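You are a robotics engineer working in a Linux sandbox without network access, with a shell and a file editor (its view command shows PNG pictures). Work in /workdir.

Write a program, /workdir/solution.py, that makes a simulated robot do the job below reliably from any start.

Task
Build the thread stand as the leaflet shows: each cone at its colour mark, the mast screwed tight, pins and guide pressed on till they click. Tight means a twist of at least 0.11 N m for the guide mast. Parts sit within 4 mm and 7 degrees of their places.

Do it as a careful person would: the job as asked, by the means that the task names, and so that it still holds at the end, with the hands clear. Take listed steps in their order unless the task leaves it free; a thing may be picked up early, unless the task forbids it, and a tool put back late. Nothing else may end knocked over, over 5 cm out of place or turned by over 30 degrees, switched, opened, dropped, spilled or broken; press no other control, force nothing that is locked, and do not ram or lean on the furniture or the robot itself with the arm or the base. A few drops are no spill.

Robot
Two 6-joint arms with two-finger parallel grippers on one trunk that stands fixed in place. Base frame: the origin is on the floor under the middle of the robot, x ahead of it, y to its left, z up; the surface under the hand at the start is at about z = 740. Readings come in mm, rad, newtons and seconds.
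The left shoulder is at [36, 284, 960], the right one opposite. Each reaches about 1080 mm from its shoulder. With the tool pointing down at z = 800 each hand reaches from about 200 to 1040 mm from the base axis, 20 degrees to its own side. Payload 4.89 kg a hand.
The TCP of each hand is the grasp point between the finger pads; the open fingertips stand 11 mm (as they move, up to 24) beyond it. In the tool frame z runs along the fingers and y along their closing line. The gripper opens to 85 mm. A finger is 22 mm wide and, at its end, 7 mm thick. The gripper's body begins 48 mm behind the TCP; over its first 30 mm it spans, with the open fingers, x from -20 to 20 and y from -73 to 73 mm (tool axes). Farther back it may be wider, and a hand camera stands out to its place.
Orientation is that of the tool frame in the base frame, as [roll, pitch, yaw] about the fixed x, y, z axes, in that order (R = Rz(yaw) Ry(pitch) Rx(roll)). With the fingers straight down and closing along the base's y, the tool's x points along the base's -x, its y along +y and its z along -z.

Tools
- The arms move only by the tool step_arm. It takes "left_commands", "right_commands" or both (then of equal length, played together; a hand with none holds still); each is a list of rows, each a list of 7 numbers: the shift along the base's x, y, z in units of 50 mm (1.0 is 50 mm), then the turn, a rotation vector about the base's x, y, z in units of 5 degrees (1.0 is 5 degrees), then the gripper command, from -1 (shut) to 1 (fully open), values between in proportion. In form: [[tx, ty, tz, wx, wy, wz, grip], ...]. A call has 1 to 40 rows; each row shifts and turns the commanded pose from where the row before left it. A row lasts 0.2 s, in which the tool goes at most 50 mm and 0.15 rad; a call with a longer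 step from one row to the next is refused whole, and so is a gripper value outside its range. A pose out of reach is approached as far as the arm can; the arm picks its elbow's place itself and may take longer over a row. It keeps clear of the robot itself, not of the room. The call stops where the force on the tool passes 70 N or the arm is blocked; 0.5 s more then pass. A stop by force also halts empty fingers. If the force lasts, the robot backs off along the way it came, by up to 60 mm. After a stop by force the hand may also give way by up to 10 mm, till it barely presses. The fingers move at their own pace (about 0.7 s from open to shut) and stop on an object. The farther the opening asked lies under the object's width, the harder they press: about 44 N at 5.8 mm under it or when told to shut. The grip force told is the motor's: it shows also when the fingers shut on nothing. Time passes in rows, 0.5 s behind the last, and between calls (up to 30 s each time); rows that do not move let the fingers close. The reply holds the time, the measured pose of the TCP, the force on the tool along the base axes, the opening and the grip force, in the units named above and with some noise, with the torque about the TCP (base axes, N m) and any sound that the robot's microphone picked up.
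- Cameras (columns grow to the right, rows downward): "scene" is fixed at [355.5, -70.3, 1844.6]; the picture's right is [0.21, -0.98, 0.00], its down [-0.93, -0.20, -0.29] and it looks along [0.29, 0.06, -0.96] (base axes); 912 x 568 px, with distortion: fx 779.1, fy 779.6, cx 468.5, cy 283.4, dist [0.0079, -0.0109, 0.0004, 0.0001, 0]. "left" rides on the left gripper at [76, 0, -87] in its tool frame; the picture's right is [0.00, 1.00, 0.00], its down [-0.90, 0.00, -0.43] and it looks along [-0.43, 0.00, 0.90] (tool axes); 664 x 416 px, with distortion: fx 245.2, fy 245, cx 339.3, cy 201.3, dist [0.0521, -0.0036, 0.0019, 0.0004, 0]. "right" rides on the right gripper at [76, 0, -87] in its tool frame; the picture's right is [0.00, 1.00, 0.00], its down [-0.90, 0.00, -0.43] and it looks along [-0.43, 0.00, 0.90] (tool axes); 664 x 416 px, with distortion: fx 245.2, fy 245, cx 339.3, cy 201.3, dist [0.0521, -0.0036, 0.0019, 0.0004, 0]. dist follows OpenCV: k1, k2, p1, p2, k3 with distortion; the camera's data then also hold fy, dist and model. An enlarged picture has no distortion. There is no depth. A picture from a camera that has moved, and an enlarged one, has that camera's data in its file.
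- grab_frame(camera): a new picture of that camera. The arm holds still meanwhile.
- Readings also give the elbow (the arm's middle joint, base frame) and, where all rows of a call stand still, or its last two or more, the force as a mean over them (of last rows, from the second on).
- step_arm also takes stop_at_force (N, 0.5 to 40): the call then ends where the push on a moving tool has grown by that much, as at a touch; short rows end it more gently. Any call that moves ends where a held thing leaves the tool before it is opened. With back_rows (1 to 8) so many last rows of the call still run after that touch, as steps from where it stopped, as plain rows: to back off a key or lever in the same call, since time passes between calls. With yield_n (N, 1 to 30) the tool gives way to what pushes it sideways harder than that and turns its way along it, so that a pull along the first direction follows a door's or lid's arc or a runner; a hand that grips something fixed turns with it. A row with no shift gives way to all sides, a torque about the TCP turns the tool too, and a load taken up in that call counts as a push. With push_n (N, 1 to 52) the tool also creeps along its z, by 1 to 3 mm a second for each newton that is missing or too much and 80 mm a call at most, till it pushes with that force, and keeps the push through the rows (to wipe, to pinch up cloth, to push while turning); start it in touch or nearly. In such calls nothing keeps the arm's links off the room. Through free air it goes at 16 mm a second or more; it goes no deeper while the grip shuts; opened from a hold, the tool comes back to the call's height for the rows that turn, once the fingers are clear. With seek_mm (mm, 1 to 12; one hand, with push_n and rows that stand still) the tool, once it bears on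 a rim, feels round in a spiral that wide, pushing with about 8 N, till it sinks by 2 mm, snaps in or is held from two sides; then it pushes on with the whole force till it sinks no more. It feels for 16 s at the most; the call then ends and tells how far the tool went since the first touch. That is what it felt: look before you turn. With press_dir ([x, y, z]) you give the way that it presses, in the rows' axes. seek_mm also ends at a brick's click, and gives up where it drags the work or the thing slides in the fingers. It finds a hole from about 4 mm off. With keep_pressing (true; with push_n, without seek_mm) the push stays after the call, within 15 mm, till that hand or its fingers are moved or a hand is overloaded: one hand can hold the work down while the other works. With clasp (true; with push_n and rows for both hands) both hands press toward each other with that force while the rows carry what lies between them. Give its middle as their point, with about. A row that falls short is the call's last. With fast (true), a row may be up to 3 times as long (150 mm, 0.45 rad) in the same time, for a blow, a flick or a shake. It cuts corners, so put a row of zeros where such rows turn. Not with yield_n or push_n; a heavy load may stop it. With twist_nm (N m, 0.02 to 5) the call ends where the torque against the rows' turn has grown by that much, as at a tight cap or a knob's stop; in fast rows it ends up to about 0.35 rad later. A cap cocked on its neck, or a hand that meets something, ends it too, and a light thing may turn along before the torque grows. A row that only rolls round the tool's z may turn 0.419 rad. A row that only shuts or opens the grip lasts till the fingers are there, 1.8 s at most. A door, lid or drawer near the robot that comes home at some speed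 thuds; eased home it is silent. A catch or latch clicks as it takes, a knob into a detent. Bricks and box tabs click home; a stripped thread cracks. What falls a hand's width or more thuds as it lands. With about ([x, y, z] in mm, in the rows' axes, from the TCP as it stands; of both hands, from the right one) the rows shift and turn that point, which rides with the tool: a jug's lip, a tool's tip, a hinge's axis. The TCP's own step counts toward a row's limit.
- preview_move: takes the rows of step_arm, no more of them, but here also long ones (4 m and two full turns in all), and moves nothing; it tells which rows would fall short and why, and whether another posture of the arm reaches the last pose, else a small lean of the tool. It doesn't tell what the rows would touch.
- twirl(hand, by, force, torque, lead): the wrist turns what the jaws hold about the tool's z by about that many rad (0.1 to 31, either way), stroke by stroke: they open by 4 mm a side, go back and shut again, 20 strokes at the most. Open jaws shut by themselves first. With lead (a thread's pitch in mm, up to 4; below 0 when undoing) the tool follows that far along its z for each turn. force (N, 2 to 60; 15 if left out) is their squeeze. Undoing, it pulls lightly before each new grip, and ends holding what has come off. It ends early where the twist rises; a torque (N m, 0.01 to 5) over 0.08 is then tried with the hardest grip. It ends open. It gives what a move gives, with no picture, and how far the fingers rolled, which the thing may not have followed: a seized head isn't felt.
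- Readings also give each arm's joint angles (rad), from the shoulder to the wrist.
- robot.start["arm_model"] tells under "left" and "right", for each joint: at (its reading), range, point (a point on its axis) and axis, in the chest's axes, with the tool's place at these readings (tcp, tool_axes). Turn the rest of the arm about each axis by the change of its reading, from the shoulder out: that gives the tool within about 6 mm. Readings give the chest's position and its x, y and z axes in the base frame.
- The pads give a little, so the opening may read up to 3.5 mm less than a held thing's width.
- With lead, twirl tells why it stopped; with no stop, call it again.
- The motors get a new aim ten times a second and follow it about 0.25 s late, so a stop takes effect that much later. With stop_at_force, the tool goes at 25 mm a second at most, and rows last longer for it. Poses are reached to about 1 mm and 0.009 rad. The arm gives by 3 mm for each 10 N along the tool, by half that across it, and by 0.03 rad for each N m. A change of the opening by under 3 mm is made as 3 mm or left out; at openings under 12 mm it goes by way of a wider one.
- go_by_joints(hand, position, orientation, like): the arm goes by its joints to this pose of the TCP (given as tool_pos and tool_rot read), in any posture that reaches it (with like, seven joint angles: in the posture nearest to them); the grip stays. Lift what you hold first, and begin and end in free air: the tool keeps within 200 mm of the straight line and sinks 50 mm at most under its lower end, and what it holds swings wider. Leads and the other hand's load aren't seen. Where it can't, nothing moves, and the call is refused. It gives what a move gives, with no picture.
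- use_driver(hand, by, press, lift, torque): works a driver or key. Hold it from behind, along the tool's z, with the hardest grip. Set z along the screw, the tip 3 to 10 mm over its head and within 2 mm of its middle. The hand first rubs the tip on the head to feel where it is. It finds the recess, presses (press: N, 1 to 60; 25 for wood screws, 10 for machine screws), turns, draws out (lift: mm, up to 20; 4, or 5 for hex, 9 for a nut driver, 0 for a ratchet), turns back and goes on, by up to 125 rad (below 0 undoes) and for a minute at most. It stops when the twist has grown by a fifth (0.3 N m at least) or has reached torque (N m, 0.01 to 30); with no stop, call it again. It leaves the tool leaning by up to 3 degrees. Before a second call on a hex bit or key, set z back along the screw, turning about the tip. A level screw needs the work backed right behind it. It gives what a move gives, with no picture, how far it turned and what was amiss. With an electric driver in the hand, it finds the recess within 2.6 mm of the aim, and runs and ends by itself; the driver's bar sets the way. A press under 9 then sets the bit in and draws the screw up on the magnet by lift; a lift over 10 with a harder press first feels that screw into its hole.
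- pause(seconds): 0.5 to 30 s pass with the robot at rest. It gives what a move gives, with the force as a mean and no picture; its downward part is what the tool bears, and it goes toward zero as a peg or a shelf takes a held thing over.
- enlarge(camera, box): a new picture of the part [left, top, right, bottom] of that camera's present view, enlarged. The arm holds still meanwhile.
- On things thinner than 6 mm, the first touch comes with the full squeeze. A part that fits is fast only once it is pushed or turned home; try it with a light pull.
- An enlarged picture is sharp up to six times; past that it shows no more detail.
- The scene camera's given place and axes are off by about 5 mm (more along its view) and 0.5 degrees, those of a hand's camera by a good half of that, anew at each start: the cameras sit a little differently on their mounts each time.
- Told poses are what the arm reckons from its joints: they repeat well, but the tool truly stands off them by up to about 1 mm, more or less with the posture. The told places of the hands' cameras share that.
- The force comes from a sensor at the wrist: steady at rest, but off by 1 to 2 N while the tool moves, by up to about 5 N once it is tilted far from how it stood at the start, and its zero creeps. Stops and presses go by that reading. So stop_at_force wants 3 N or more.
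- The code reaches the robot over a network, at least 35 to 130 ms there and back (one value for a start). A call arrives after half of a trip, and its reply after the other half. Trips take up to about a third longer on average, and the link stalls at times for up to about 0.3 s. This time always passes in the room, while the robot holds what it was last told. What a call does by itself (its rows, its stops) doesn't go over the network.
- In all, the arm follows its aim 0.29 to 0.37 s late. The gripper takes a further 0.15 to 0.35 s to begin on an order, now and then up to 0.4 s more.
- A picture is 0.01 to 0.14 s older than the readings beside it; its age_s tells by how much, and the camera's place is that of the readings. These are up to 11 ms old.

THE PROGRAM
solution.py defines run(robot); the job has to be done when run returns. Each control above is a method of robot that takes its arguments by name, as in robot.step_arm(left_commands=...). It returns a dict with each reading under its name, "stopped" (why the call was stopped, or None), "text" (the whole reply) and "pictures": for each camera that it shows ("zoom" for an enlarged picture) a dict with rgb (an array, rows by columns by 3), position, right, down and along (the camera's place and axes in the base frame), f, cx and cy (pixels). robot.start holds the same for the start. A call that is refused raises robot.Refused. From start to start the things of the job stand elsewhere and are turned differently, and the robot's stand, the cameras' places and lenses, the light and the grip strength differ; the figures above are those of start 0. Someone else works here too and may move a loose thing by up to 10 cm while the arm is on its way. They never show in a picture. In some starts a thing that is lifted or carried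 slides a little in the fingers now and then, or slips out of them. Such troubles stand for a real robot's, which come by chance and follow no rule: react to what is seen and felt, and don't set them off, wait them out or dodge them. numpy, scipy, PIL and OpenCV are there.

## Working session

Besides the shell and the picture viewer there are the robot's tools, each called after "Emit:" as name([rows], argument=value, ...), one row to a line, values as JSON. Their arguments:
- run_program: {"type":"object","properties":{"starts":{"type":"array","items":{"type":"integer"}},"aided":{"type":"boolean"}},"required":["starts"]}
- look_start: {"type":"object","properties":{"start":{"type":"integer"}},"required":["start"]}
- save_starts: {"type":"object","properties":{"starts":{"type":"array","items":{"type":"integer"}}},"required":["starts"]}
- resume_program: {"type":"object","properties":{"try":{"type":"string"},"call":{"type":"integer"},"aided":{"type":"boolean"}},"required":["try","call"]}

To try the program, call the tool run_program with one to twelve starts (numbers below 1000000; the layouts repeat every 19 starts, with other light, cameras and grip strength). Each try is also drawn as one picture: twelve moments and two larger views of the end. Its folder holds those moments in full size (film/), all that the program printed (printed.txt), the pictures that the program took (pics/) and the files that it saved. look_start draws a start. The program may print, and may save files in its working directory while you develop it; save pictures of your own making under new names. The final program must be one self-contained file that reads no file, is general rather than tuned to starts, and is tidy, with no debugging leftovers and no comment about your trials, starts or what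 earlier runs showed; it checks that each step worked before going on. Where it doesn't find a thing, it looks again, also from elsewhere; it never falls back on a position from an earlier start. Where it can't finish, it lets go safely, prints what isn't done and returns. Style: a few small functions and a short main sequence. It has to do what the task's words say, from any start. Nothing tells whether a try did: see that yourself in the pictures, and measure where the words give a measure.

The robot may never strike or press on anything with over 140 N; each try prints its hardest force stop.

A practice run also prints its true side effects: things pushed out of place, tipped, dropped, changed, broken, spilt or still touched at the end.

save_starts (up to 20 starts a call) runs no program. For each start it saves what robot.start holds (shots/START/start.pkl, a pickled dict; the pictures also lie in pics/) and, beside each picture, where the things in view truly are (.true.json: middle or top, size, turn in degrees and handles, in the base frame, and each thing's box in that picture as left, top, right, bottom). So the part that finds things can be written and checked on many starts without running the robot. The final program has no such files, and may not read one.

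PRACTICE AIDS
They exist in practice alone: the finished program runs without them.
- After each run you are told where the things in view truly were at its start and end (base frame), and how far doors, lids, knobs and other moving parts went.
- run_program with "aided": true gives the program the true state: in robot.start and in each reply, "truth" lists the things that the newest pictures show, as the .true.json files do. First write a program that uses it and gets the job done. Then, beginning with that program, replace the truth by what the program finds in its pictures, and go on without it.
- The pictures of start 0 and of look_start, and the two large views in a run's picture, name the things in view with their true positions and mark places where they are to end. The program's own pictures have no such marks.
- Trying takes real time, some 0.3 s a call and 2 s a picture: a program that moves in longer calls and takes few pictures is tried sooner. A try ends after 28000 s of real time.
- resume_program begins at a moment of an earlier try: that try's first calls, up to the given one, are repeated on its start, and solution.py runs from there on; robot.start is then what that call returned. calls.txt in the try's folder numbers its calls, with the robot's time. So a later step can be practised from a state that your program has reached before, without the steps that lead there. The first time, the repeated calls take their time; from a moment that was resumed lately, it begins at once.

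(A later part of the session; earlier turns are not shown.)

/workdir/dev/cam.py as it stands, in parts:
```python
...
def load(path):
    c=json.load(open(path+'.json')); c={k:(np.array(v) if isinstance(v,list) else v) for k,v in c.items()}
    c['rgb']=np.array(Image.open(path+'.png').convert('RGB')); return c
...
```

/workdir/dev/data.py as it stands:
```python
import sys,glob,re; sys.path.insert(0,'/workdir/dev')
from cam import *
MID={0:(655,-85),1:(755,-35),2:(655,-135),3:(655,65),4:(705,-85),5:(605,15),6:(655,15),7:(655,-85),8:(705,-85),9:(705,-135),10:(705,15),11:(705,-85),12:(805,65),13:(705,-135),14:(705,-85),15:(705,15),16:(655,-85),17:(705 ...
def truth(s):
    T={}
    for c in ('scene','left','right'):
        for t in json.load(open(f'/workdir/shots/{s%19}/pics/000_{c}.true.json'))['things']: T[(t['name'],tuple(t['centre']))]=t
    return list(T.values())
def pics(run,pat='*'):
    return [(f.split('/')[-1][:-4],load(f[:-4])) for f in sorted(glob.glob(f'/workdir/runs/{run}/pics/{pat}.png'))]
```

View /workdir/view/m.png

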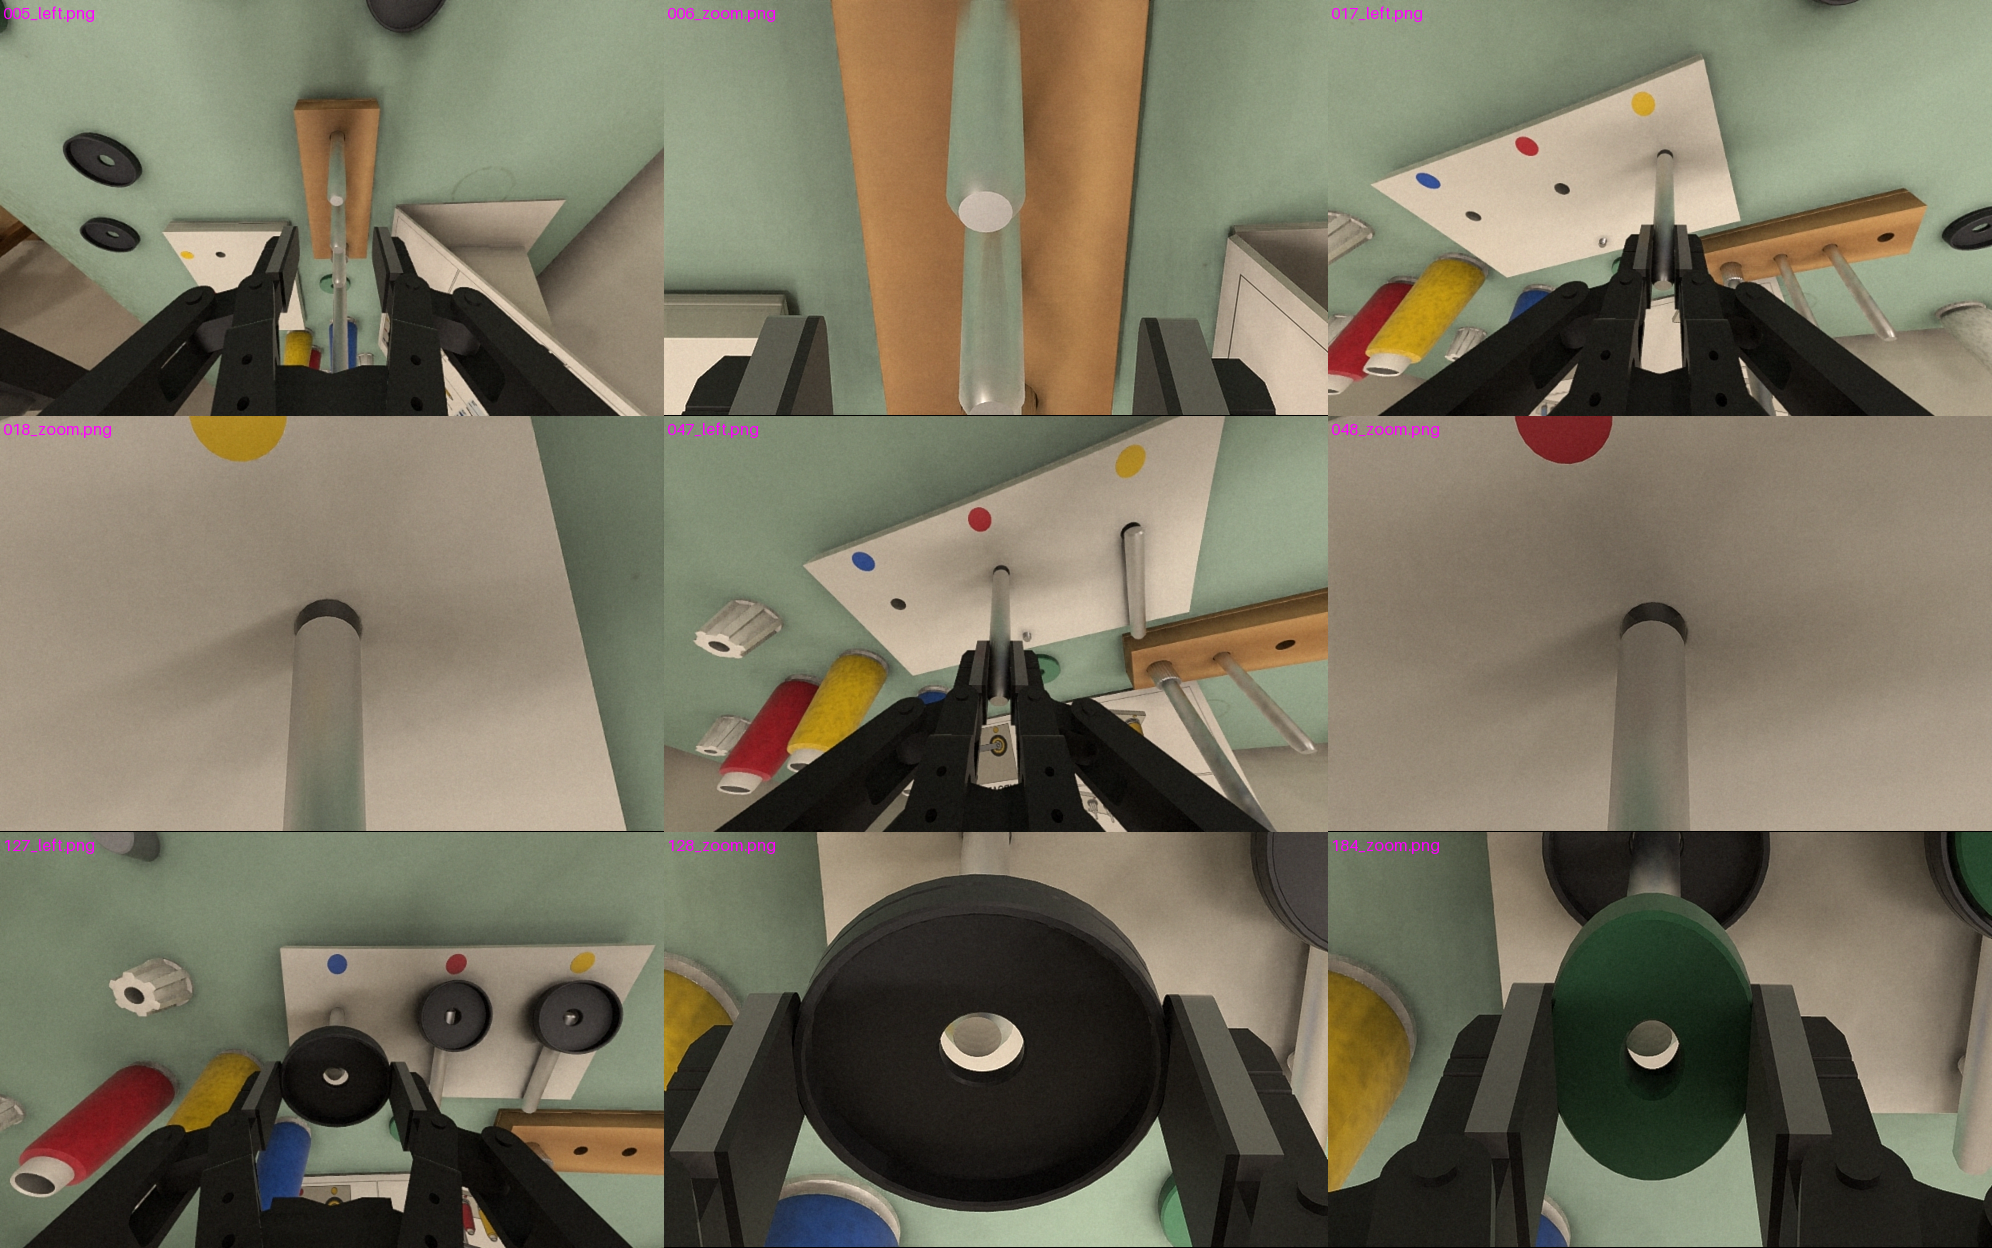

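View /workdir/view/m2.png

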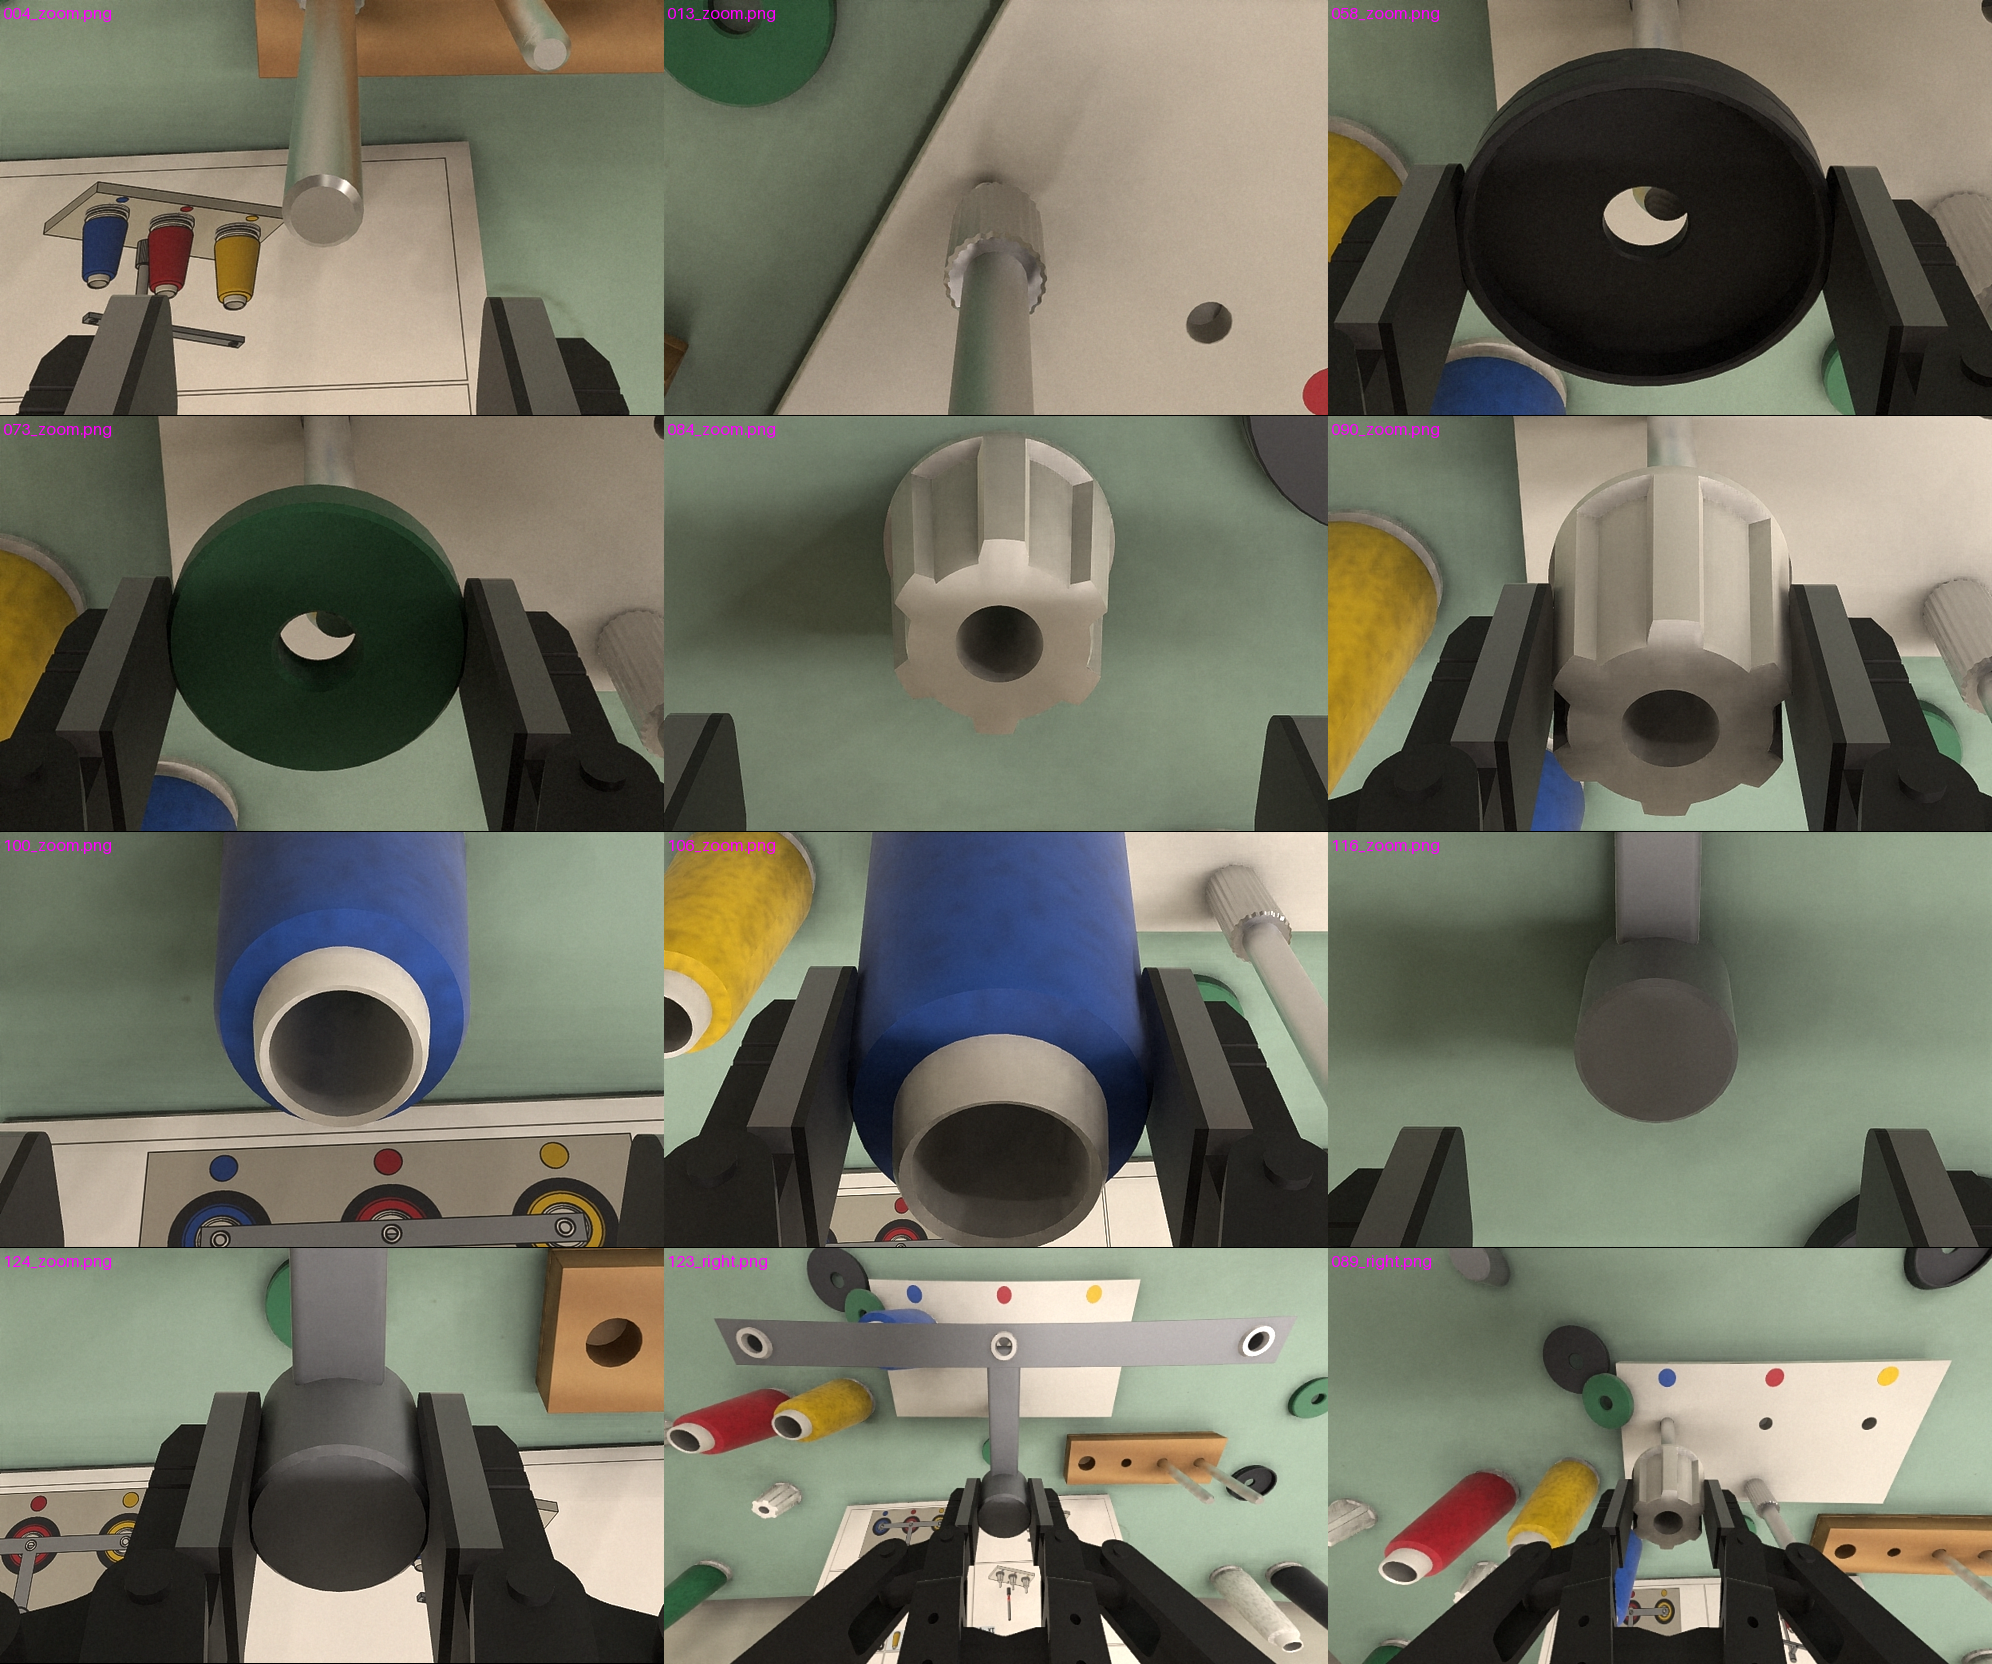

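```bash
cd /workdir && head -42 runs/007_start0/printed.txt | cut -c1-170; tail -34 runs/006_start0/printed.txt | cut -c1-150; sed -n 60,70p runs/007_start0/calls.txt | cut -c1-260; python3 -c "
import pickle
s=pickle.load(open('shots/0/start.pkl','rb')); print(s['arm_model']['left']); print(s['text'][-600:])"
```

```text
(0.2, 0, 0) [654.5 -84.7 869.8] [3.14, -0.007, 3.14] [0.531, 0.801, 0.0, 1.145, 1.939, 1.569, 0.529]
(0.2, 0, 0) [655.6 -84.4 869.7] [3.14, -0.007, 3.14] [0.529, 0.803, 0.0, 1.141, 1.937, 1.569, 0.529]
(0.2, 0, 0) [655.5 -84.4 869.8] [3.14, -0.007, 3.14] [0.531, 0.801, 0.0, 1.143, 1.937, 1.569, 0.529]
(0.2, 0, 0) [655.5 -84.4 869.8] [3.14, -0.007, 3.14] [0.531, 0.801, 0.0, 1.141, 1.937, 1.569, 0.529]
(0.2, 0, 0) [655.5 -84.4 869.8] [3.14, -0.007, 3.14] [0.531, 0.801, 0.0, 1.141, 1.937, 1.569, 0.529]
(0.2, 0, 0) [655.5 -84.4 869.8] [3.14, -0.007, 3.14] [0.531, 0.801, 0.0, 1.141, 1.937, 1.569, 0.529]
(0.2, 0, 0) [656.7 -84.3 869.6] [3.14, -0.007, 3.14] [0.529, 0.803, 0.0, 1.14, 1.936, 1.569, 0.527]
(0.2, 0, 0) [656.6 -84.3 869.6] [3.14, -0.007, 3.14] [0.529, 0.803, 0.0, 1.14, 1.936, 1.569, 0.527]
(0.2, 0, 0) [656.6 -84.3 869.6] [3.14, -0.007, 3.14] [0.529, 0.803, 0.0, 1.14, 1.936, 1.569, 0.527]
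(0.2, 0, 0) [656.6 -84.3 869.6] [3.14, -0.007, 3.14] [0.529, 0.803, 0.0, 1.14, 1.936, 1.569, 0.527]
(0.2, 0, 0) [656.6 -84.3 869.6] [3.14, -0.007, 3.14] [0.529, 0.803, 0.0, 1.14, 1.936, 1.569, 0.527]
(0.2, 0, 0) [657.5 -84.1 869.6] [3.14, -0.007, 3.14] [0.527, 0.805, 0.0, 1.136, 1.936, 1.569, 0.527]
(0, 0.2, 0) [657.5 -84.1 869.7] [3.14, -0.007, 3.14] [0.529, 0.805, 0.0, 1.136, 1.936, 1.569, 0.527]
(0, 0.2, 0) [657.5 -84.1 869.7] [3.14, -0.007, 3.14] [0.529, 0.805, 0.0, 1.136, 1.936, 1.569, 0.527]
(0, 0.2, 0) [657.5 -84.1 869.7] [3.14, -0.007, 3.14] [0.529, 0.805, 0.0, 1.136, 1.936, 1.569, 0.527]
(0, 0.2, 0) [657.5 -84.1 869.7] [3.14, -0.007, 3.14] [0.529, 0.805, 0.0, 1.136, 1.936, 1.569, 0.527]
(0, 0.2, 0) [657.3 -82.9 869.5] [3.14, -0.007, 3.14] [0.527, 0.803, 0.0, 1.14, 1.937, 1.569, 0.525]
(0, 0.2, 0) [657.2 -82.9 869.5] [3.14, -0.007, 3.14] [0.527, 0.803, 0.0, 1.14, 1.937, 1.569, 0.525]
(0, 0.2, 0) [657.2 -82.9 869.5] [3.14, -0.007, 3.14] [0.527, 0.803, 0.0, 1.14, 1.937, 1.569, 0.525]
(0, 0.2, 0) [657.2 -82.9 869.5] [3.14, -0.007, 3.14] [0.527, 0.803, 0.0, 1.14, 1.937, 1.569, 0.525]
(0, 0.2, 0) [657.2 -82.9 869.5] [3.14, -0.007, 3.14] [0.527, 0.803, 0.0, 1.14, 1.937, 1.569, 0.525]
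(0, 0.2, 0) [657.2 -82.1 869.5] [3.14, -0.007, 3.14] [0.525, 0.801, 0.0, 1.143, 1.939, 1.569, 0.525]
(0, 0.2, 0) [657.2 -82.1 869.5] [3.14, -0.007, 3.14] [0.525, 0.801, 0.0, 1.143, 1.939, 1.569, 0.525]
(0, 0.2, 0) [657.1 -82.1 869.5] [3.14, -0.007, 3.14] [0.525, 0.801, 0.0, 1.143, 1.939, 1.569, 0.525]
(0, 0.001, 0) [656.2 -82.4 869.4] [3.14, -0.007, 3.14] [0.527, 0.799, 0.0, 1.147, 1.939, 1.569, 0.525]
(0, 0.001, 0) [656.3 -82.4 869.4] [3.14, -0.007, 3.14] [0.527, 0.799, 0.0, 1.147, 1.939, 1.569, 0.525]
(0, 0.001, 0) [656.3 -82.4 869.4] [3.14, -0.007, 3.14] [0.527, 0.799, 0.0, 1.147, 1.939, 1.569, 0.525]
(0, 0.001, 0) [656.3 -82.3 869.4] [3.14, -0.007, 3.14] [0.527, 0.799, 0.0, 1.147, 1.939, 1.569, 0.525]
(0, 0.001, 0) [656.3 -82.4 869.4] [3.14, -0.007, 3.14] [0.527, 0.799, 0.0, 1.147, 1.939, 1.569, 0.525]
(0, 0.001, 0) [656.3 -82.4 869.4] [3.14, -0.007, 3.14] [0.527, 0.799, 0.0, 1.147, 1.939, 1.569, 0.525]
(0.001, 0, 0) [656.3 -82.4 869.4] [3.14, -0.007, 3.14] [0.527, 0.799, 0.0, 1.147, 1.939, 1.569, 0.525]
(0.001, 0, 0) [656.3 -82.4 869.4] [3.14, -0.007, 3.14] [0.527, 0.799, 0.0, 1.147, 1.939, 1.569, 0.525]
(0.001, 0, 0) [656.3 -82.4 869.4] [3.14, -0.007, 3.14] [0.527, 0.799, 0.0, 1.147, 1.939, 1.569, 0.525]
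(0.001, 0, 0) [656.3 -82.3 869.4] [3.14, -0.007, 3.14] [0.527, 0.799, 0.0, 1.147, 1.939, 1.569, 0.525]
(0.001, 0, 0) [656.3 -82.3 869.4] [3.14, -0.007, 3.14] [0.527, 0.799, 0.0, 1.147, 1.939, 1.569, 0.525]
(0.001, 0, 0) [655.8 -79.7 870.4] [3.131, -0.009, 3.14] [0.527, 0.798, 0.0, 1.147, 1.932, 1.576, 0.525]
touch t 48.7 [656.6 -85.3 857.7] F [-0.4, 0.6, 0.3] T [-0.06, -0.06, 0.02] o 11.9 43.6 | stopped in row 4 (left hand): FORCE []
seek t 56.1 [661.1 -85.5 848.1] F [-0.7, 0.4, 2.0] T [-0.03, -0.12, 0.03] o 11.9 44.0 | the left tool went since the first touch: [4.4, -0.1, -9.8] / stopped in row 3 (le
grip t 65.8 [576.7 142.8 762. ] F [0.3, 0.1, -0.1] T [0.01, 0.04, 0.0] o 58.1 43.8 |  []
dish 0 [-2.3  0.2] 878.7 x
dish 0 [-0.9  0. ] 877.5 x
dish 0 [-1.7  0.1] 877.4 x
(0, 0, -5) [651.8 -82.1 894.9] [ 0.09  0.11 -0.09]
(0, 0, -5) [651.6 -82.1 890. ] [ 0.21  0.17 -0.09]
(0, 0, 0) [651.6 -82.1 890.1] [ 0.21  0.17 -0.09]
(0, 0, 0) [651.6 -82.1 890.1] [ 0.21  0.17 -0.09]
(0.3, 0, 0) [651.6 -82.1 890.1] [ 0.21  0.17 -0.09]
(0.3, 0, 0) [651.6 -82.1 890.1] [ 0.21  0.17 -0.09]
(0.3, 0, 0) [652.8 -82.  890.1] [ 0.21  0.17 -0.09]
(0.3, 0, 0) [652.7 -82.1 890.3] [ 0.21  0.17 -0.09]
(-0.3, 0, 0) [652.7 -82.1 890.2] [ 0.21  0.17 -0.09]
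(-0.3, 0, 0) [652.7 -82.1 890.3] [ 0.21  0.17 -0.09]
(-0.3, 0, 0) [651.6 -82.4 890.1] [ 0.21  0.17 -0.09]
(-0.3, 0, 0) [651.7 -82.3 890.1] [ 0.21  0.17 -0.09]
(-0.3, 0, 0) [651.6 -82.3 890.1] [ 0.21  0.17 -0.09]
(0, 0.3, 0) [651.7 -82.3 890.1] [ 0.21  0.17 -0.09]
(0, 0.3, 0) [651.5 -81.2 890. ] [ 0.21  0.17 -0.09]
(0, 0.3, 0) [651.6 -81.3 890.1] [ 0.21  0.17 -0.09]
(0, 0.3, 0) [651.5 -81.2 890.1] [ 0.21  0.17 -0.09]
(0, -0.3, 0) [651.5 -81.2 890.1] [ 0.21  0.17 -0.09]
(0, -0.3, 0) [651.5 -81.2 890.1] [ 0.21  0.17 -0.09]
(0, -0.3, 0) [651.8 -82.3 890.2] [ 0.21  0.11 -0.09]
(0, -0.3, 0) [651.8 -82.2 890.1] [ 0.21  0.17 -0.09]
(0, -0.3, 0) [651.8 -82.2 890.1] [ 0.21  0.17 -0.09]
(0, 0, 5) [651.6 -82.3 895.3] [ 0.21  0.11 -0.09]
(0, 0, -5) [651.6 -82.1 890.1] [ 0.21  0.17 -0.09]
(30, 0, 0) [680.6 -82.5 890.1] [ 0.21  0.17 -0.09]
(-30, 0, 0) [651.5 -82.3 890.4] [ 0.09  0.11 -0.09]
(0, 0, -5) [651.5 -82.4 885.2] [ 0.21  0.17 -0.09]
(0, 30, 0) [651.6 -52.6 884.9] [-0.02  0.11 -0.09]
(0, -30, 0) [650.5 -82.5 885.2] [0.32 0.17 0.03]
(0, 0, -5) [650.8 -82.4 880. ] [ 0.21  0.17 -0.09]
(0, 0, 0) [650.8 -82.3 880.1] [ 0.21  0.17 -0.09]
[0.2, -0.2, 960.1]
[-0.061, 0.082, 0.0, 1.829, 1.909, 1.574, -0.063]
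[-0.386, 0.066, 0.0, 1.848, 1.913, 1.569, -0.387]
60 73.8 s step_arm
61 75.0 s step_arm
62 75.9 s step_arm
63 76.8 s step_arm
64 77.9 s step_arm
65 78.8 s step_arm
66 79.7 s step_arm
67 80.9 s step_arm
68 81.8 s step_arm
69 82.7 s step_arm
70 83.8 s step_arm
{'at': [0.17471, 0.28431, 0.0, 1.45543, 1.74044, 1.57027, 0.17471], 'range': [[-2.96706, 2.96706], [-1.65806, 1.95477], [0.0, 0.0], [0.03491, 2.86234], [-1.15192, 4.76475], [-2.96706, 2.96706], [-3.05433, 3.05433]], 'point': [[60.0, 420.0, 0.0], [36.0, 284.1, 0.0], [36.0, 284.1, 0.0], [176.2, 392.4, 407.9], [556.8, 325.2, 342.0], [534.7, 200.2, 342.0], [633.2, 182.7, 242.0]], 'axis': [[0.0, 0.0, -1.0], [0.1738, 0.9848, 0.0], [0.0, 0.0, 0.0], [0.1738, 0.9848, 0.0], [-0.1738, -0.9848, 0.0], [0.9848, -0.1738, 0.0006], [-0.0005, 0.0006, 1.0]], 'slides': [False, False, False, False, False, False, False], 'tcp': [633.3, 182.7, 100.0], 'tool_axes': [[-1.0, -0.0001, -0.0005], [-0.0001, 1.0, -0.0006], [0.0005, -0.0006, -1.0]]}
_force: [0.0, 0.0, 0.0]
left_wrist_torque: [0.0, 0.0, 0.0]
left_opening: 85.3
left_grip_force: 0.0
left_joint angles: [0.175, 0.284, 0.0, 1.456, 1.74, 1.571, 0.175]
left_elbow: [175.8, 391.9, 1367.9]
right_tool_pos: [681.6, -330.4, 1009.6]
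right_tool_rot: [-3.141, 0.0, -3.142]
right_ft_force: [0.0, 0.0, 0.0]
right_wrist_torque: [0.0, 0.0, 0.0]
right_opening: 85.3
right_grip_force: 0.1
right_joint angles: [-0.072, 0.328, 0.0, 1.527, 1.857, 1.571, -0.073]
right_elbow: [197.9, -423.1, 1362.0]
chest position: [0.2, -0.1, 960.1]
chest axes: [[1.0, 0.0004, 0.0], [-0.0004, 1.0, 0.0], [0.0, 0.0, 1.0]]
```

```bash
cd /workdir && python3 -c "
import pickle,numpy as np,sys
sys.path.insert(0,'dev')
from data import *
for s in range(19):
    S=pickle.load(open(f'shots/{s}/start.pkl','rb')); o=[]
    for h in ('left','right'):
        p=S['pictures'][h]; R=Rot.from_euler('xyz',S[h+'_tool_rot']); o.append((np.array(S[h+'_tool_pos']).round(),R.inv().apply(np.array(p['position'])-S[h+'_tool_pos']).round(1),R.inv().apply(p['along']).round(2),round(p['f'])))
    print(s,*o[0],'|',*o[1])
print(S['pictures']['left'].keys(), S['arm_model']['right']['axis'],S['arm_model']['right']['point'],S['chest position'])
for t in truth(0): print(t)
" | cut -c1-260; cat runs/007_start0/pics/058_zoom.json; cat runs/007_start0/pics/058*true* | head -30
```

```text
0 [ 633.  183. 1060.] [ 77.4  -0.  -86.2] [-0.43  0.    0.9 ] 245 | [ 682. -330. 1010.] [ 75.8   0.7 -86.1] [-0.43  0.    0.9 ] 245
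1 [ 645.  398. 1062.] [ 77.4  -0.4 -86.3] [-0.43 -0.    0.9 ] 245 | [ 578. -147. 1077.] [ 76.2   1.  -86.1] [-0.43 -0.    0.9 ] 245
2 [ 603.  109. 1045.] [ 75.5   0.2 -86.2] [-0.43 -0.    0.9 ] 245 | [ 638. -471. 1091.] [ 76.3  -1.2 -86.3] [-0.43 -0.    0.9 ] 245
3 [ 640.  416. 1022.] [ 74.9  -0.7 -84.8] [-0.43  0.    0.9 ] 245 | [ 538. -158. 1074.] [ 77.   -0.7 -86.1] [-0.43  0.    0.9 ] 245
4 [ 674.  388. 1050.] [ 76.6   0.8 -86.3] [-0.43 -0.    0.9 ] 245 | [ 537. -160. 1045.] [ 76.1  -0.2 -85.9] [-0.43 -0.    0.9 ] 245
5 [ 525.  336. 1060.] [ 76.2   1.  -86. ] [-0.43 -0.    0.9 ] 245 | [ 601. -251.  998.] [ 75.8  -0.6 -86.3] [-0.43 -0.    0.9 ] 245
6 [ 601.  356. 1041.] [ 76.3  -0.5 -86.5] [-0.43 -0.    0.9 ] 245 | [ 653. -244. 1090.] [ 76.8   0.3 -86. ] [-0.43 -0.    0.9 ] 245
7 [ 518.  214. 1007.] [ 75.5   0.3 -86.4] [-0.43  0.    0.9 ] 245 | [ 658. -349. 1086.] [ 76.4  -0.8 -86.2] [-0.43 -0.    0.9 ] 245
8 [ 601.  180. 1029.] [ 75.9   1.2 -86.3] [-0.43  0.    0.9 ] 245 | [ 578. -296.  995.] [ 75.6  -0.7 -86.2] [-0.43  0.    0.9 ] 245
9 [ 572.  245. 1019.] [ 76.   -0.4 -86.4] [-0.43 -0.    0.9 ] 245 | [ 559. -218. 1040.] [ 77.   -0.2 -86.2] [-0.43 -0.    0.9 ] 245
10 [ 665.  279. 1075.] [ 76.7   1.  -86.3] [-0.43 -0.    0.9 ] 245 | [ 561. -213.  991.] [ 75.4   0.  -86.1] [-0.43  0.    0.9 ] 245
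11 [705. 293. 998.] [ 77.   -0.1 -86.4] [-0.43 -0.    0.9 ] 245 | [ 571. -283. 1027.] [ 76.2   1.1 -86.1] [-0.43 -0.    0.9 ] 245
12 [ 639.  337. 1027.] [ 75.9   1.  -86.7] [-0.43  0.    0.9 ] 245 | [ 579. -191. 1072.] [ 75.9  -0.6 -86.2] [-0.43 -0.    0.9 ] 245
13 [ 677.  286. 1043.] [ 76.4   1.2 -86.2] [-0.43 -0.    0.9 ] 245 | [ 602. -314. 1020.] [ 75.3  -0.1 -86.1] [-0.43 -0.    0.9 ] 245
14 [ 717.  292. 1013.] [ 75.7   0.6 -86.3] [-0.43 -0.    0.9 ] 245 | [ 664. -432. 1001.] [ 76.2  -0.8 -85.9] [-0.43 -0.    0.9 ] 245
15 [ 515.  221. 1062.] [ 77.1  -0.2 -86.3] [-0.43 -0.    0.9 ] 245 | [ 524. -198. 1070.] [ 76.4   0.9 -86.1] [-0.43 -0.    0.9 ] 245
16 [ 521.  207. 1058.] [ 76.3  -0.7 -86.4] [-0.43 -0.    0.9 ] 245 | [ 660. -272. 1044.] [ 77.1   0.1 -86.3] [-0.43 -0.    0.9 ] 245
17 [ 574.  308. 1076.] [ 75.7   0.4 -86.5] [-0.43 -0.    0.9 ] 245 | [ 545. -130. 1003.] [ 75.8  -0.7 -86.6] [-0.43 -0.    0.9 ] 245
18 [671. 295. 992.] [ 77.2   1.  -86.3] [-0.43 -0.    0.9 ] 245 | [ 526. -195. 1028.] [ 75.4   0.2 -86.1] [-0.43 -0.    0.9 ] 245
dict_keys(['position', 'right', 'down', 'along', 'f', 'cx', 'cy', 'fy', 'dist', 'model', 'age_s', 'rgb']) [[0.0, 0.0, 1.0], [-0.1871, 0.9823, 0.0], [0.0, 0.0, 0.0], [-0.1871, 0.9823, 0.0], [0.1871, -0.9823, 0.0], [-0.9823, -0.1871, -0.0003], [0.0003, 0.0002, -
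{'name': 'spool dish', 'centre': [577.0, 143.0, 745.0], 'size': [58.0, 58.0, 10.0], 'yaw': -148.0, 'tilt': 0, 'foot_top_z': [740.0, 750.0]}
{'name': 'felt pad', 'centre': [806.0, -91.0, 744.0], 'size': [51.0, 51.0, 8.0], 'yaw': 76.0, 'tilt': 0, 'foot_top_z': [740.0, 748.0], 'box': [470, 208, 506, 238]}
{'name': 'cone holder', 'centre': [634.0, -332.0, 760.0], 'size': [43.0, 43.0, 40.0], 'yaw': -92.0, 'tilt': 0, 'foot_top_z': [740.0, 780.0], 'box': [323, 93, 355, 128]}
{'name': 'yellow thread cone', 'centre': [730.0, -286.0, 795.0], 'size': [58.0, 58.0, 110.0], 'yaw': -30.0, 'tilt': 0, 'foot_top_z': [740.0, 850.0], 'box': [350, 159, 395, 220]}
{'name': 'spool dish', 'centre': [519.0, 32.0, 745.0], 'size': [58.0, 58.0, 10.0], 'yaw': -31.0, 'tilt': 0, 'foot_top_z': [740.0, 750.0], 'box': [647, -27, 708, 24]}
{'name': 'felt pad', 'centre': [560.0, 271.0, 744.0], 'size': [51.0, 51.0, 8.0], 'yaw': -52.0, 'tilt': 0, 'foot_top_z': [740.0, 748.0]}
{'name': 'cone holder', 'centre': [776.0, -545.0, 760.0], 'size': [43.0, 43.0, 40.0], 'yaw': -90.0, 'tilt': 0, 'foot_top_z': [740.0, 780.0], 'box': [179, 191, 220, 225]}
{'name': 'red thread cone', 'centre': [744.0, -380.0, 795.0], 'size': [58.0, 58.0, 110.0], 'yaw': -16.0, 'tilt': 0, 'foot_top_z': [740.0, 850.0], 'box': [281, 168, 326, 229]}
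{'name': 'spool dish', 'centre': [856.0, 284.0, 745.0], 'size': [58.0, 58.0, 10.0], 'yaw': -34.0, 'tilt': 0, 'foot_top_z': [740.0, 750.0]}
{'name': 'felt pad', 'centre': [729.0, 307.0, 744.0], 'size': [51.0, 51.0, 8.0], 'yaw': -164.0, 'tilt': 0, 'foot_top_z': [740.0, 748.0]}
{'name': 'cone holder', 'centre': [881.0, -425.0, 760.0], 'size': [43.0, 43.0, 40.0], 'yaw': 4.0, 'tilt': 0, 'foot_top_z': [740.0, 780.0], 'box': [271, 246, 298, 280]}
{'name': 'blue thread cone', 'centre': [822.0, -240.0, 795.0], 'size': [58.0, 58.0, 110.0], 'yaw': 87.0, 'tilt': 0, 'foot_top_z': [740.0, 850.0], 'box': [377, 214, 424, 282]}
{'name': 'spool pin', 'centre': [810.0, 182.0, 798.0], 'size': [12.0, 12.0, 105.0], 'yaw': -89.0, 'tilt': 0, 'foot_top_z': [746.0, 851.0], 'box': [687, 231, 701, 244]}
{'name': 'spool pin', 'centre': [811.0, 134.0, 798.0], 'size': [12.0, 12.0, 105.0], 'yaw': -89.0, 'tilt': 0, 'foot_top_z': [746.0, 851.0], 'box': [649, 231, 701, 262]}
{'name': 'spool pin', 'centre': [812.0, 86.0, 798.0], 'size': [12.0, 12.0, 105.0], 'yaw': -89.0, 'tilt': 0, 'foot_top_z': [746.0, 851.0], 'box': [614, 231, 702, 279]}
{'name': 'guide mast', 'centre': [813.0, 32.0, 841.0], 'size': [22.0, 21.0, 190.0], 'yaw': -89.0, 'tilt': 0, 'foot_top_z': [746.0, 936.0], 'box': [570, 228, 703, 318]}
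{"position": [578.0, -86.1, 987.5], "right": [-0.0046, 1.0, 0.007], "down": [0.9102, 0.0012, 0.4141], "along": [0.4141, 0.0083, -0.9102], "f": 1358.8, "cx": 333.7, "cy": 107.1, "age_s": 0.028}cat: 'runs/007_start0/pics/058*true*': No such file or directory
```

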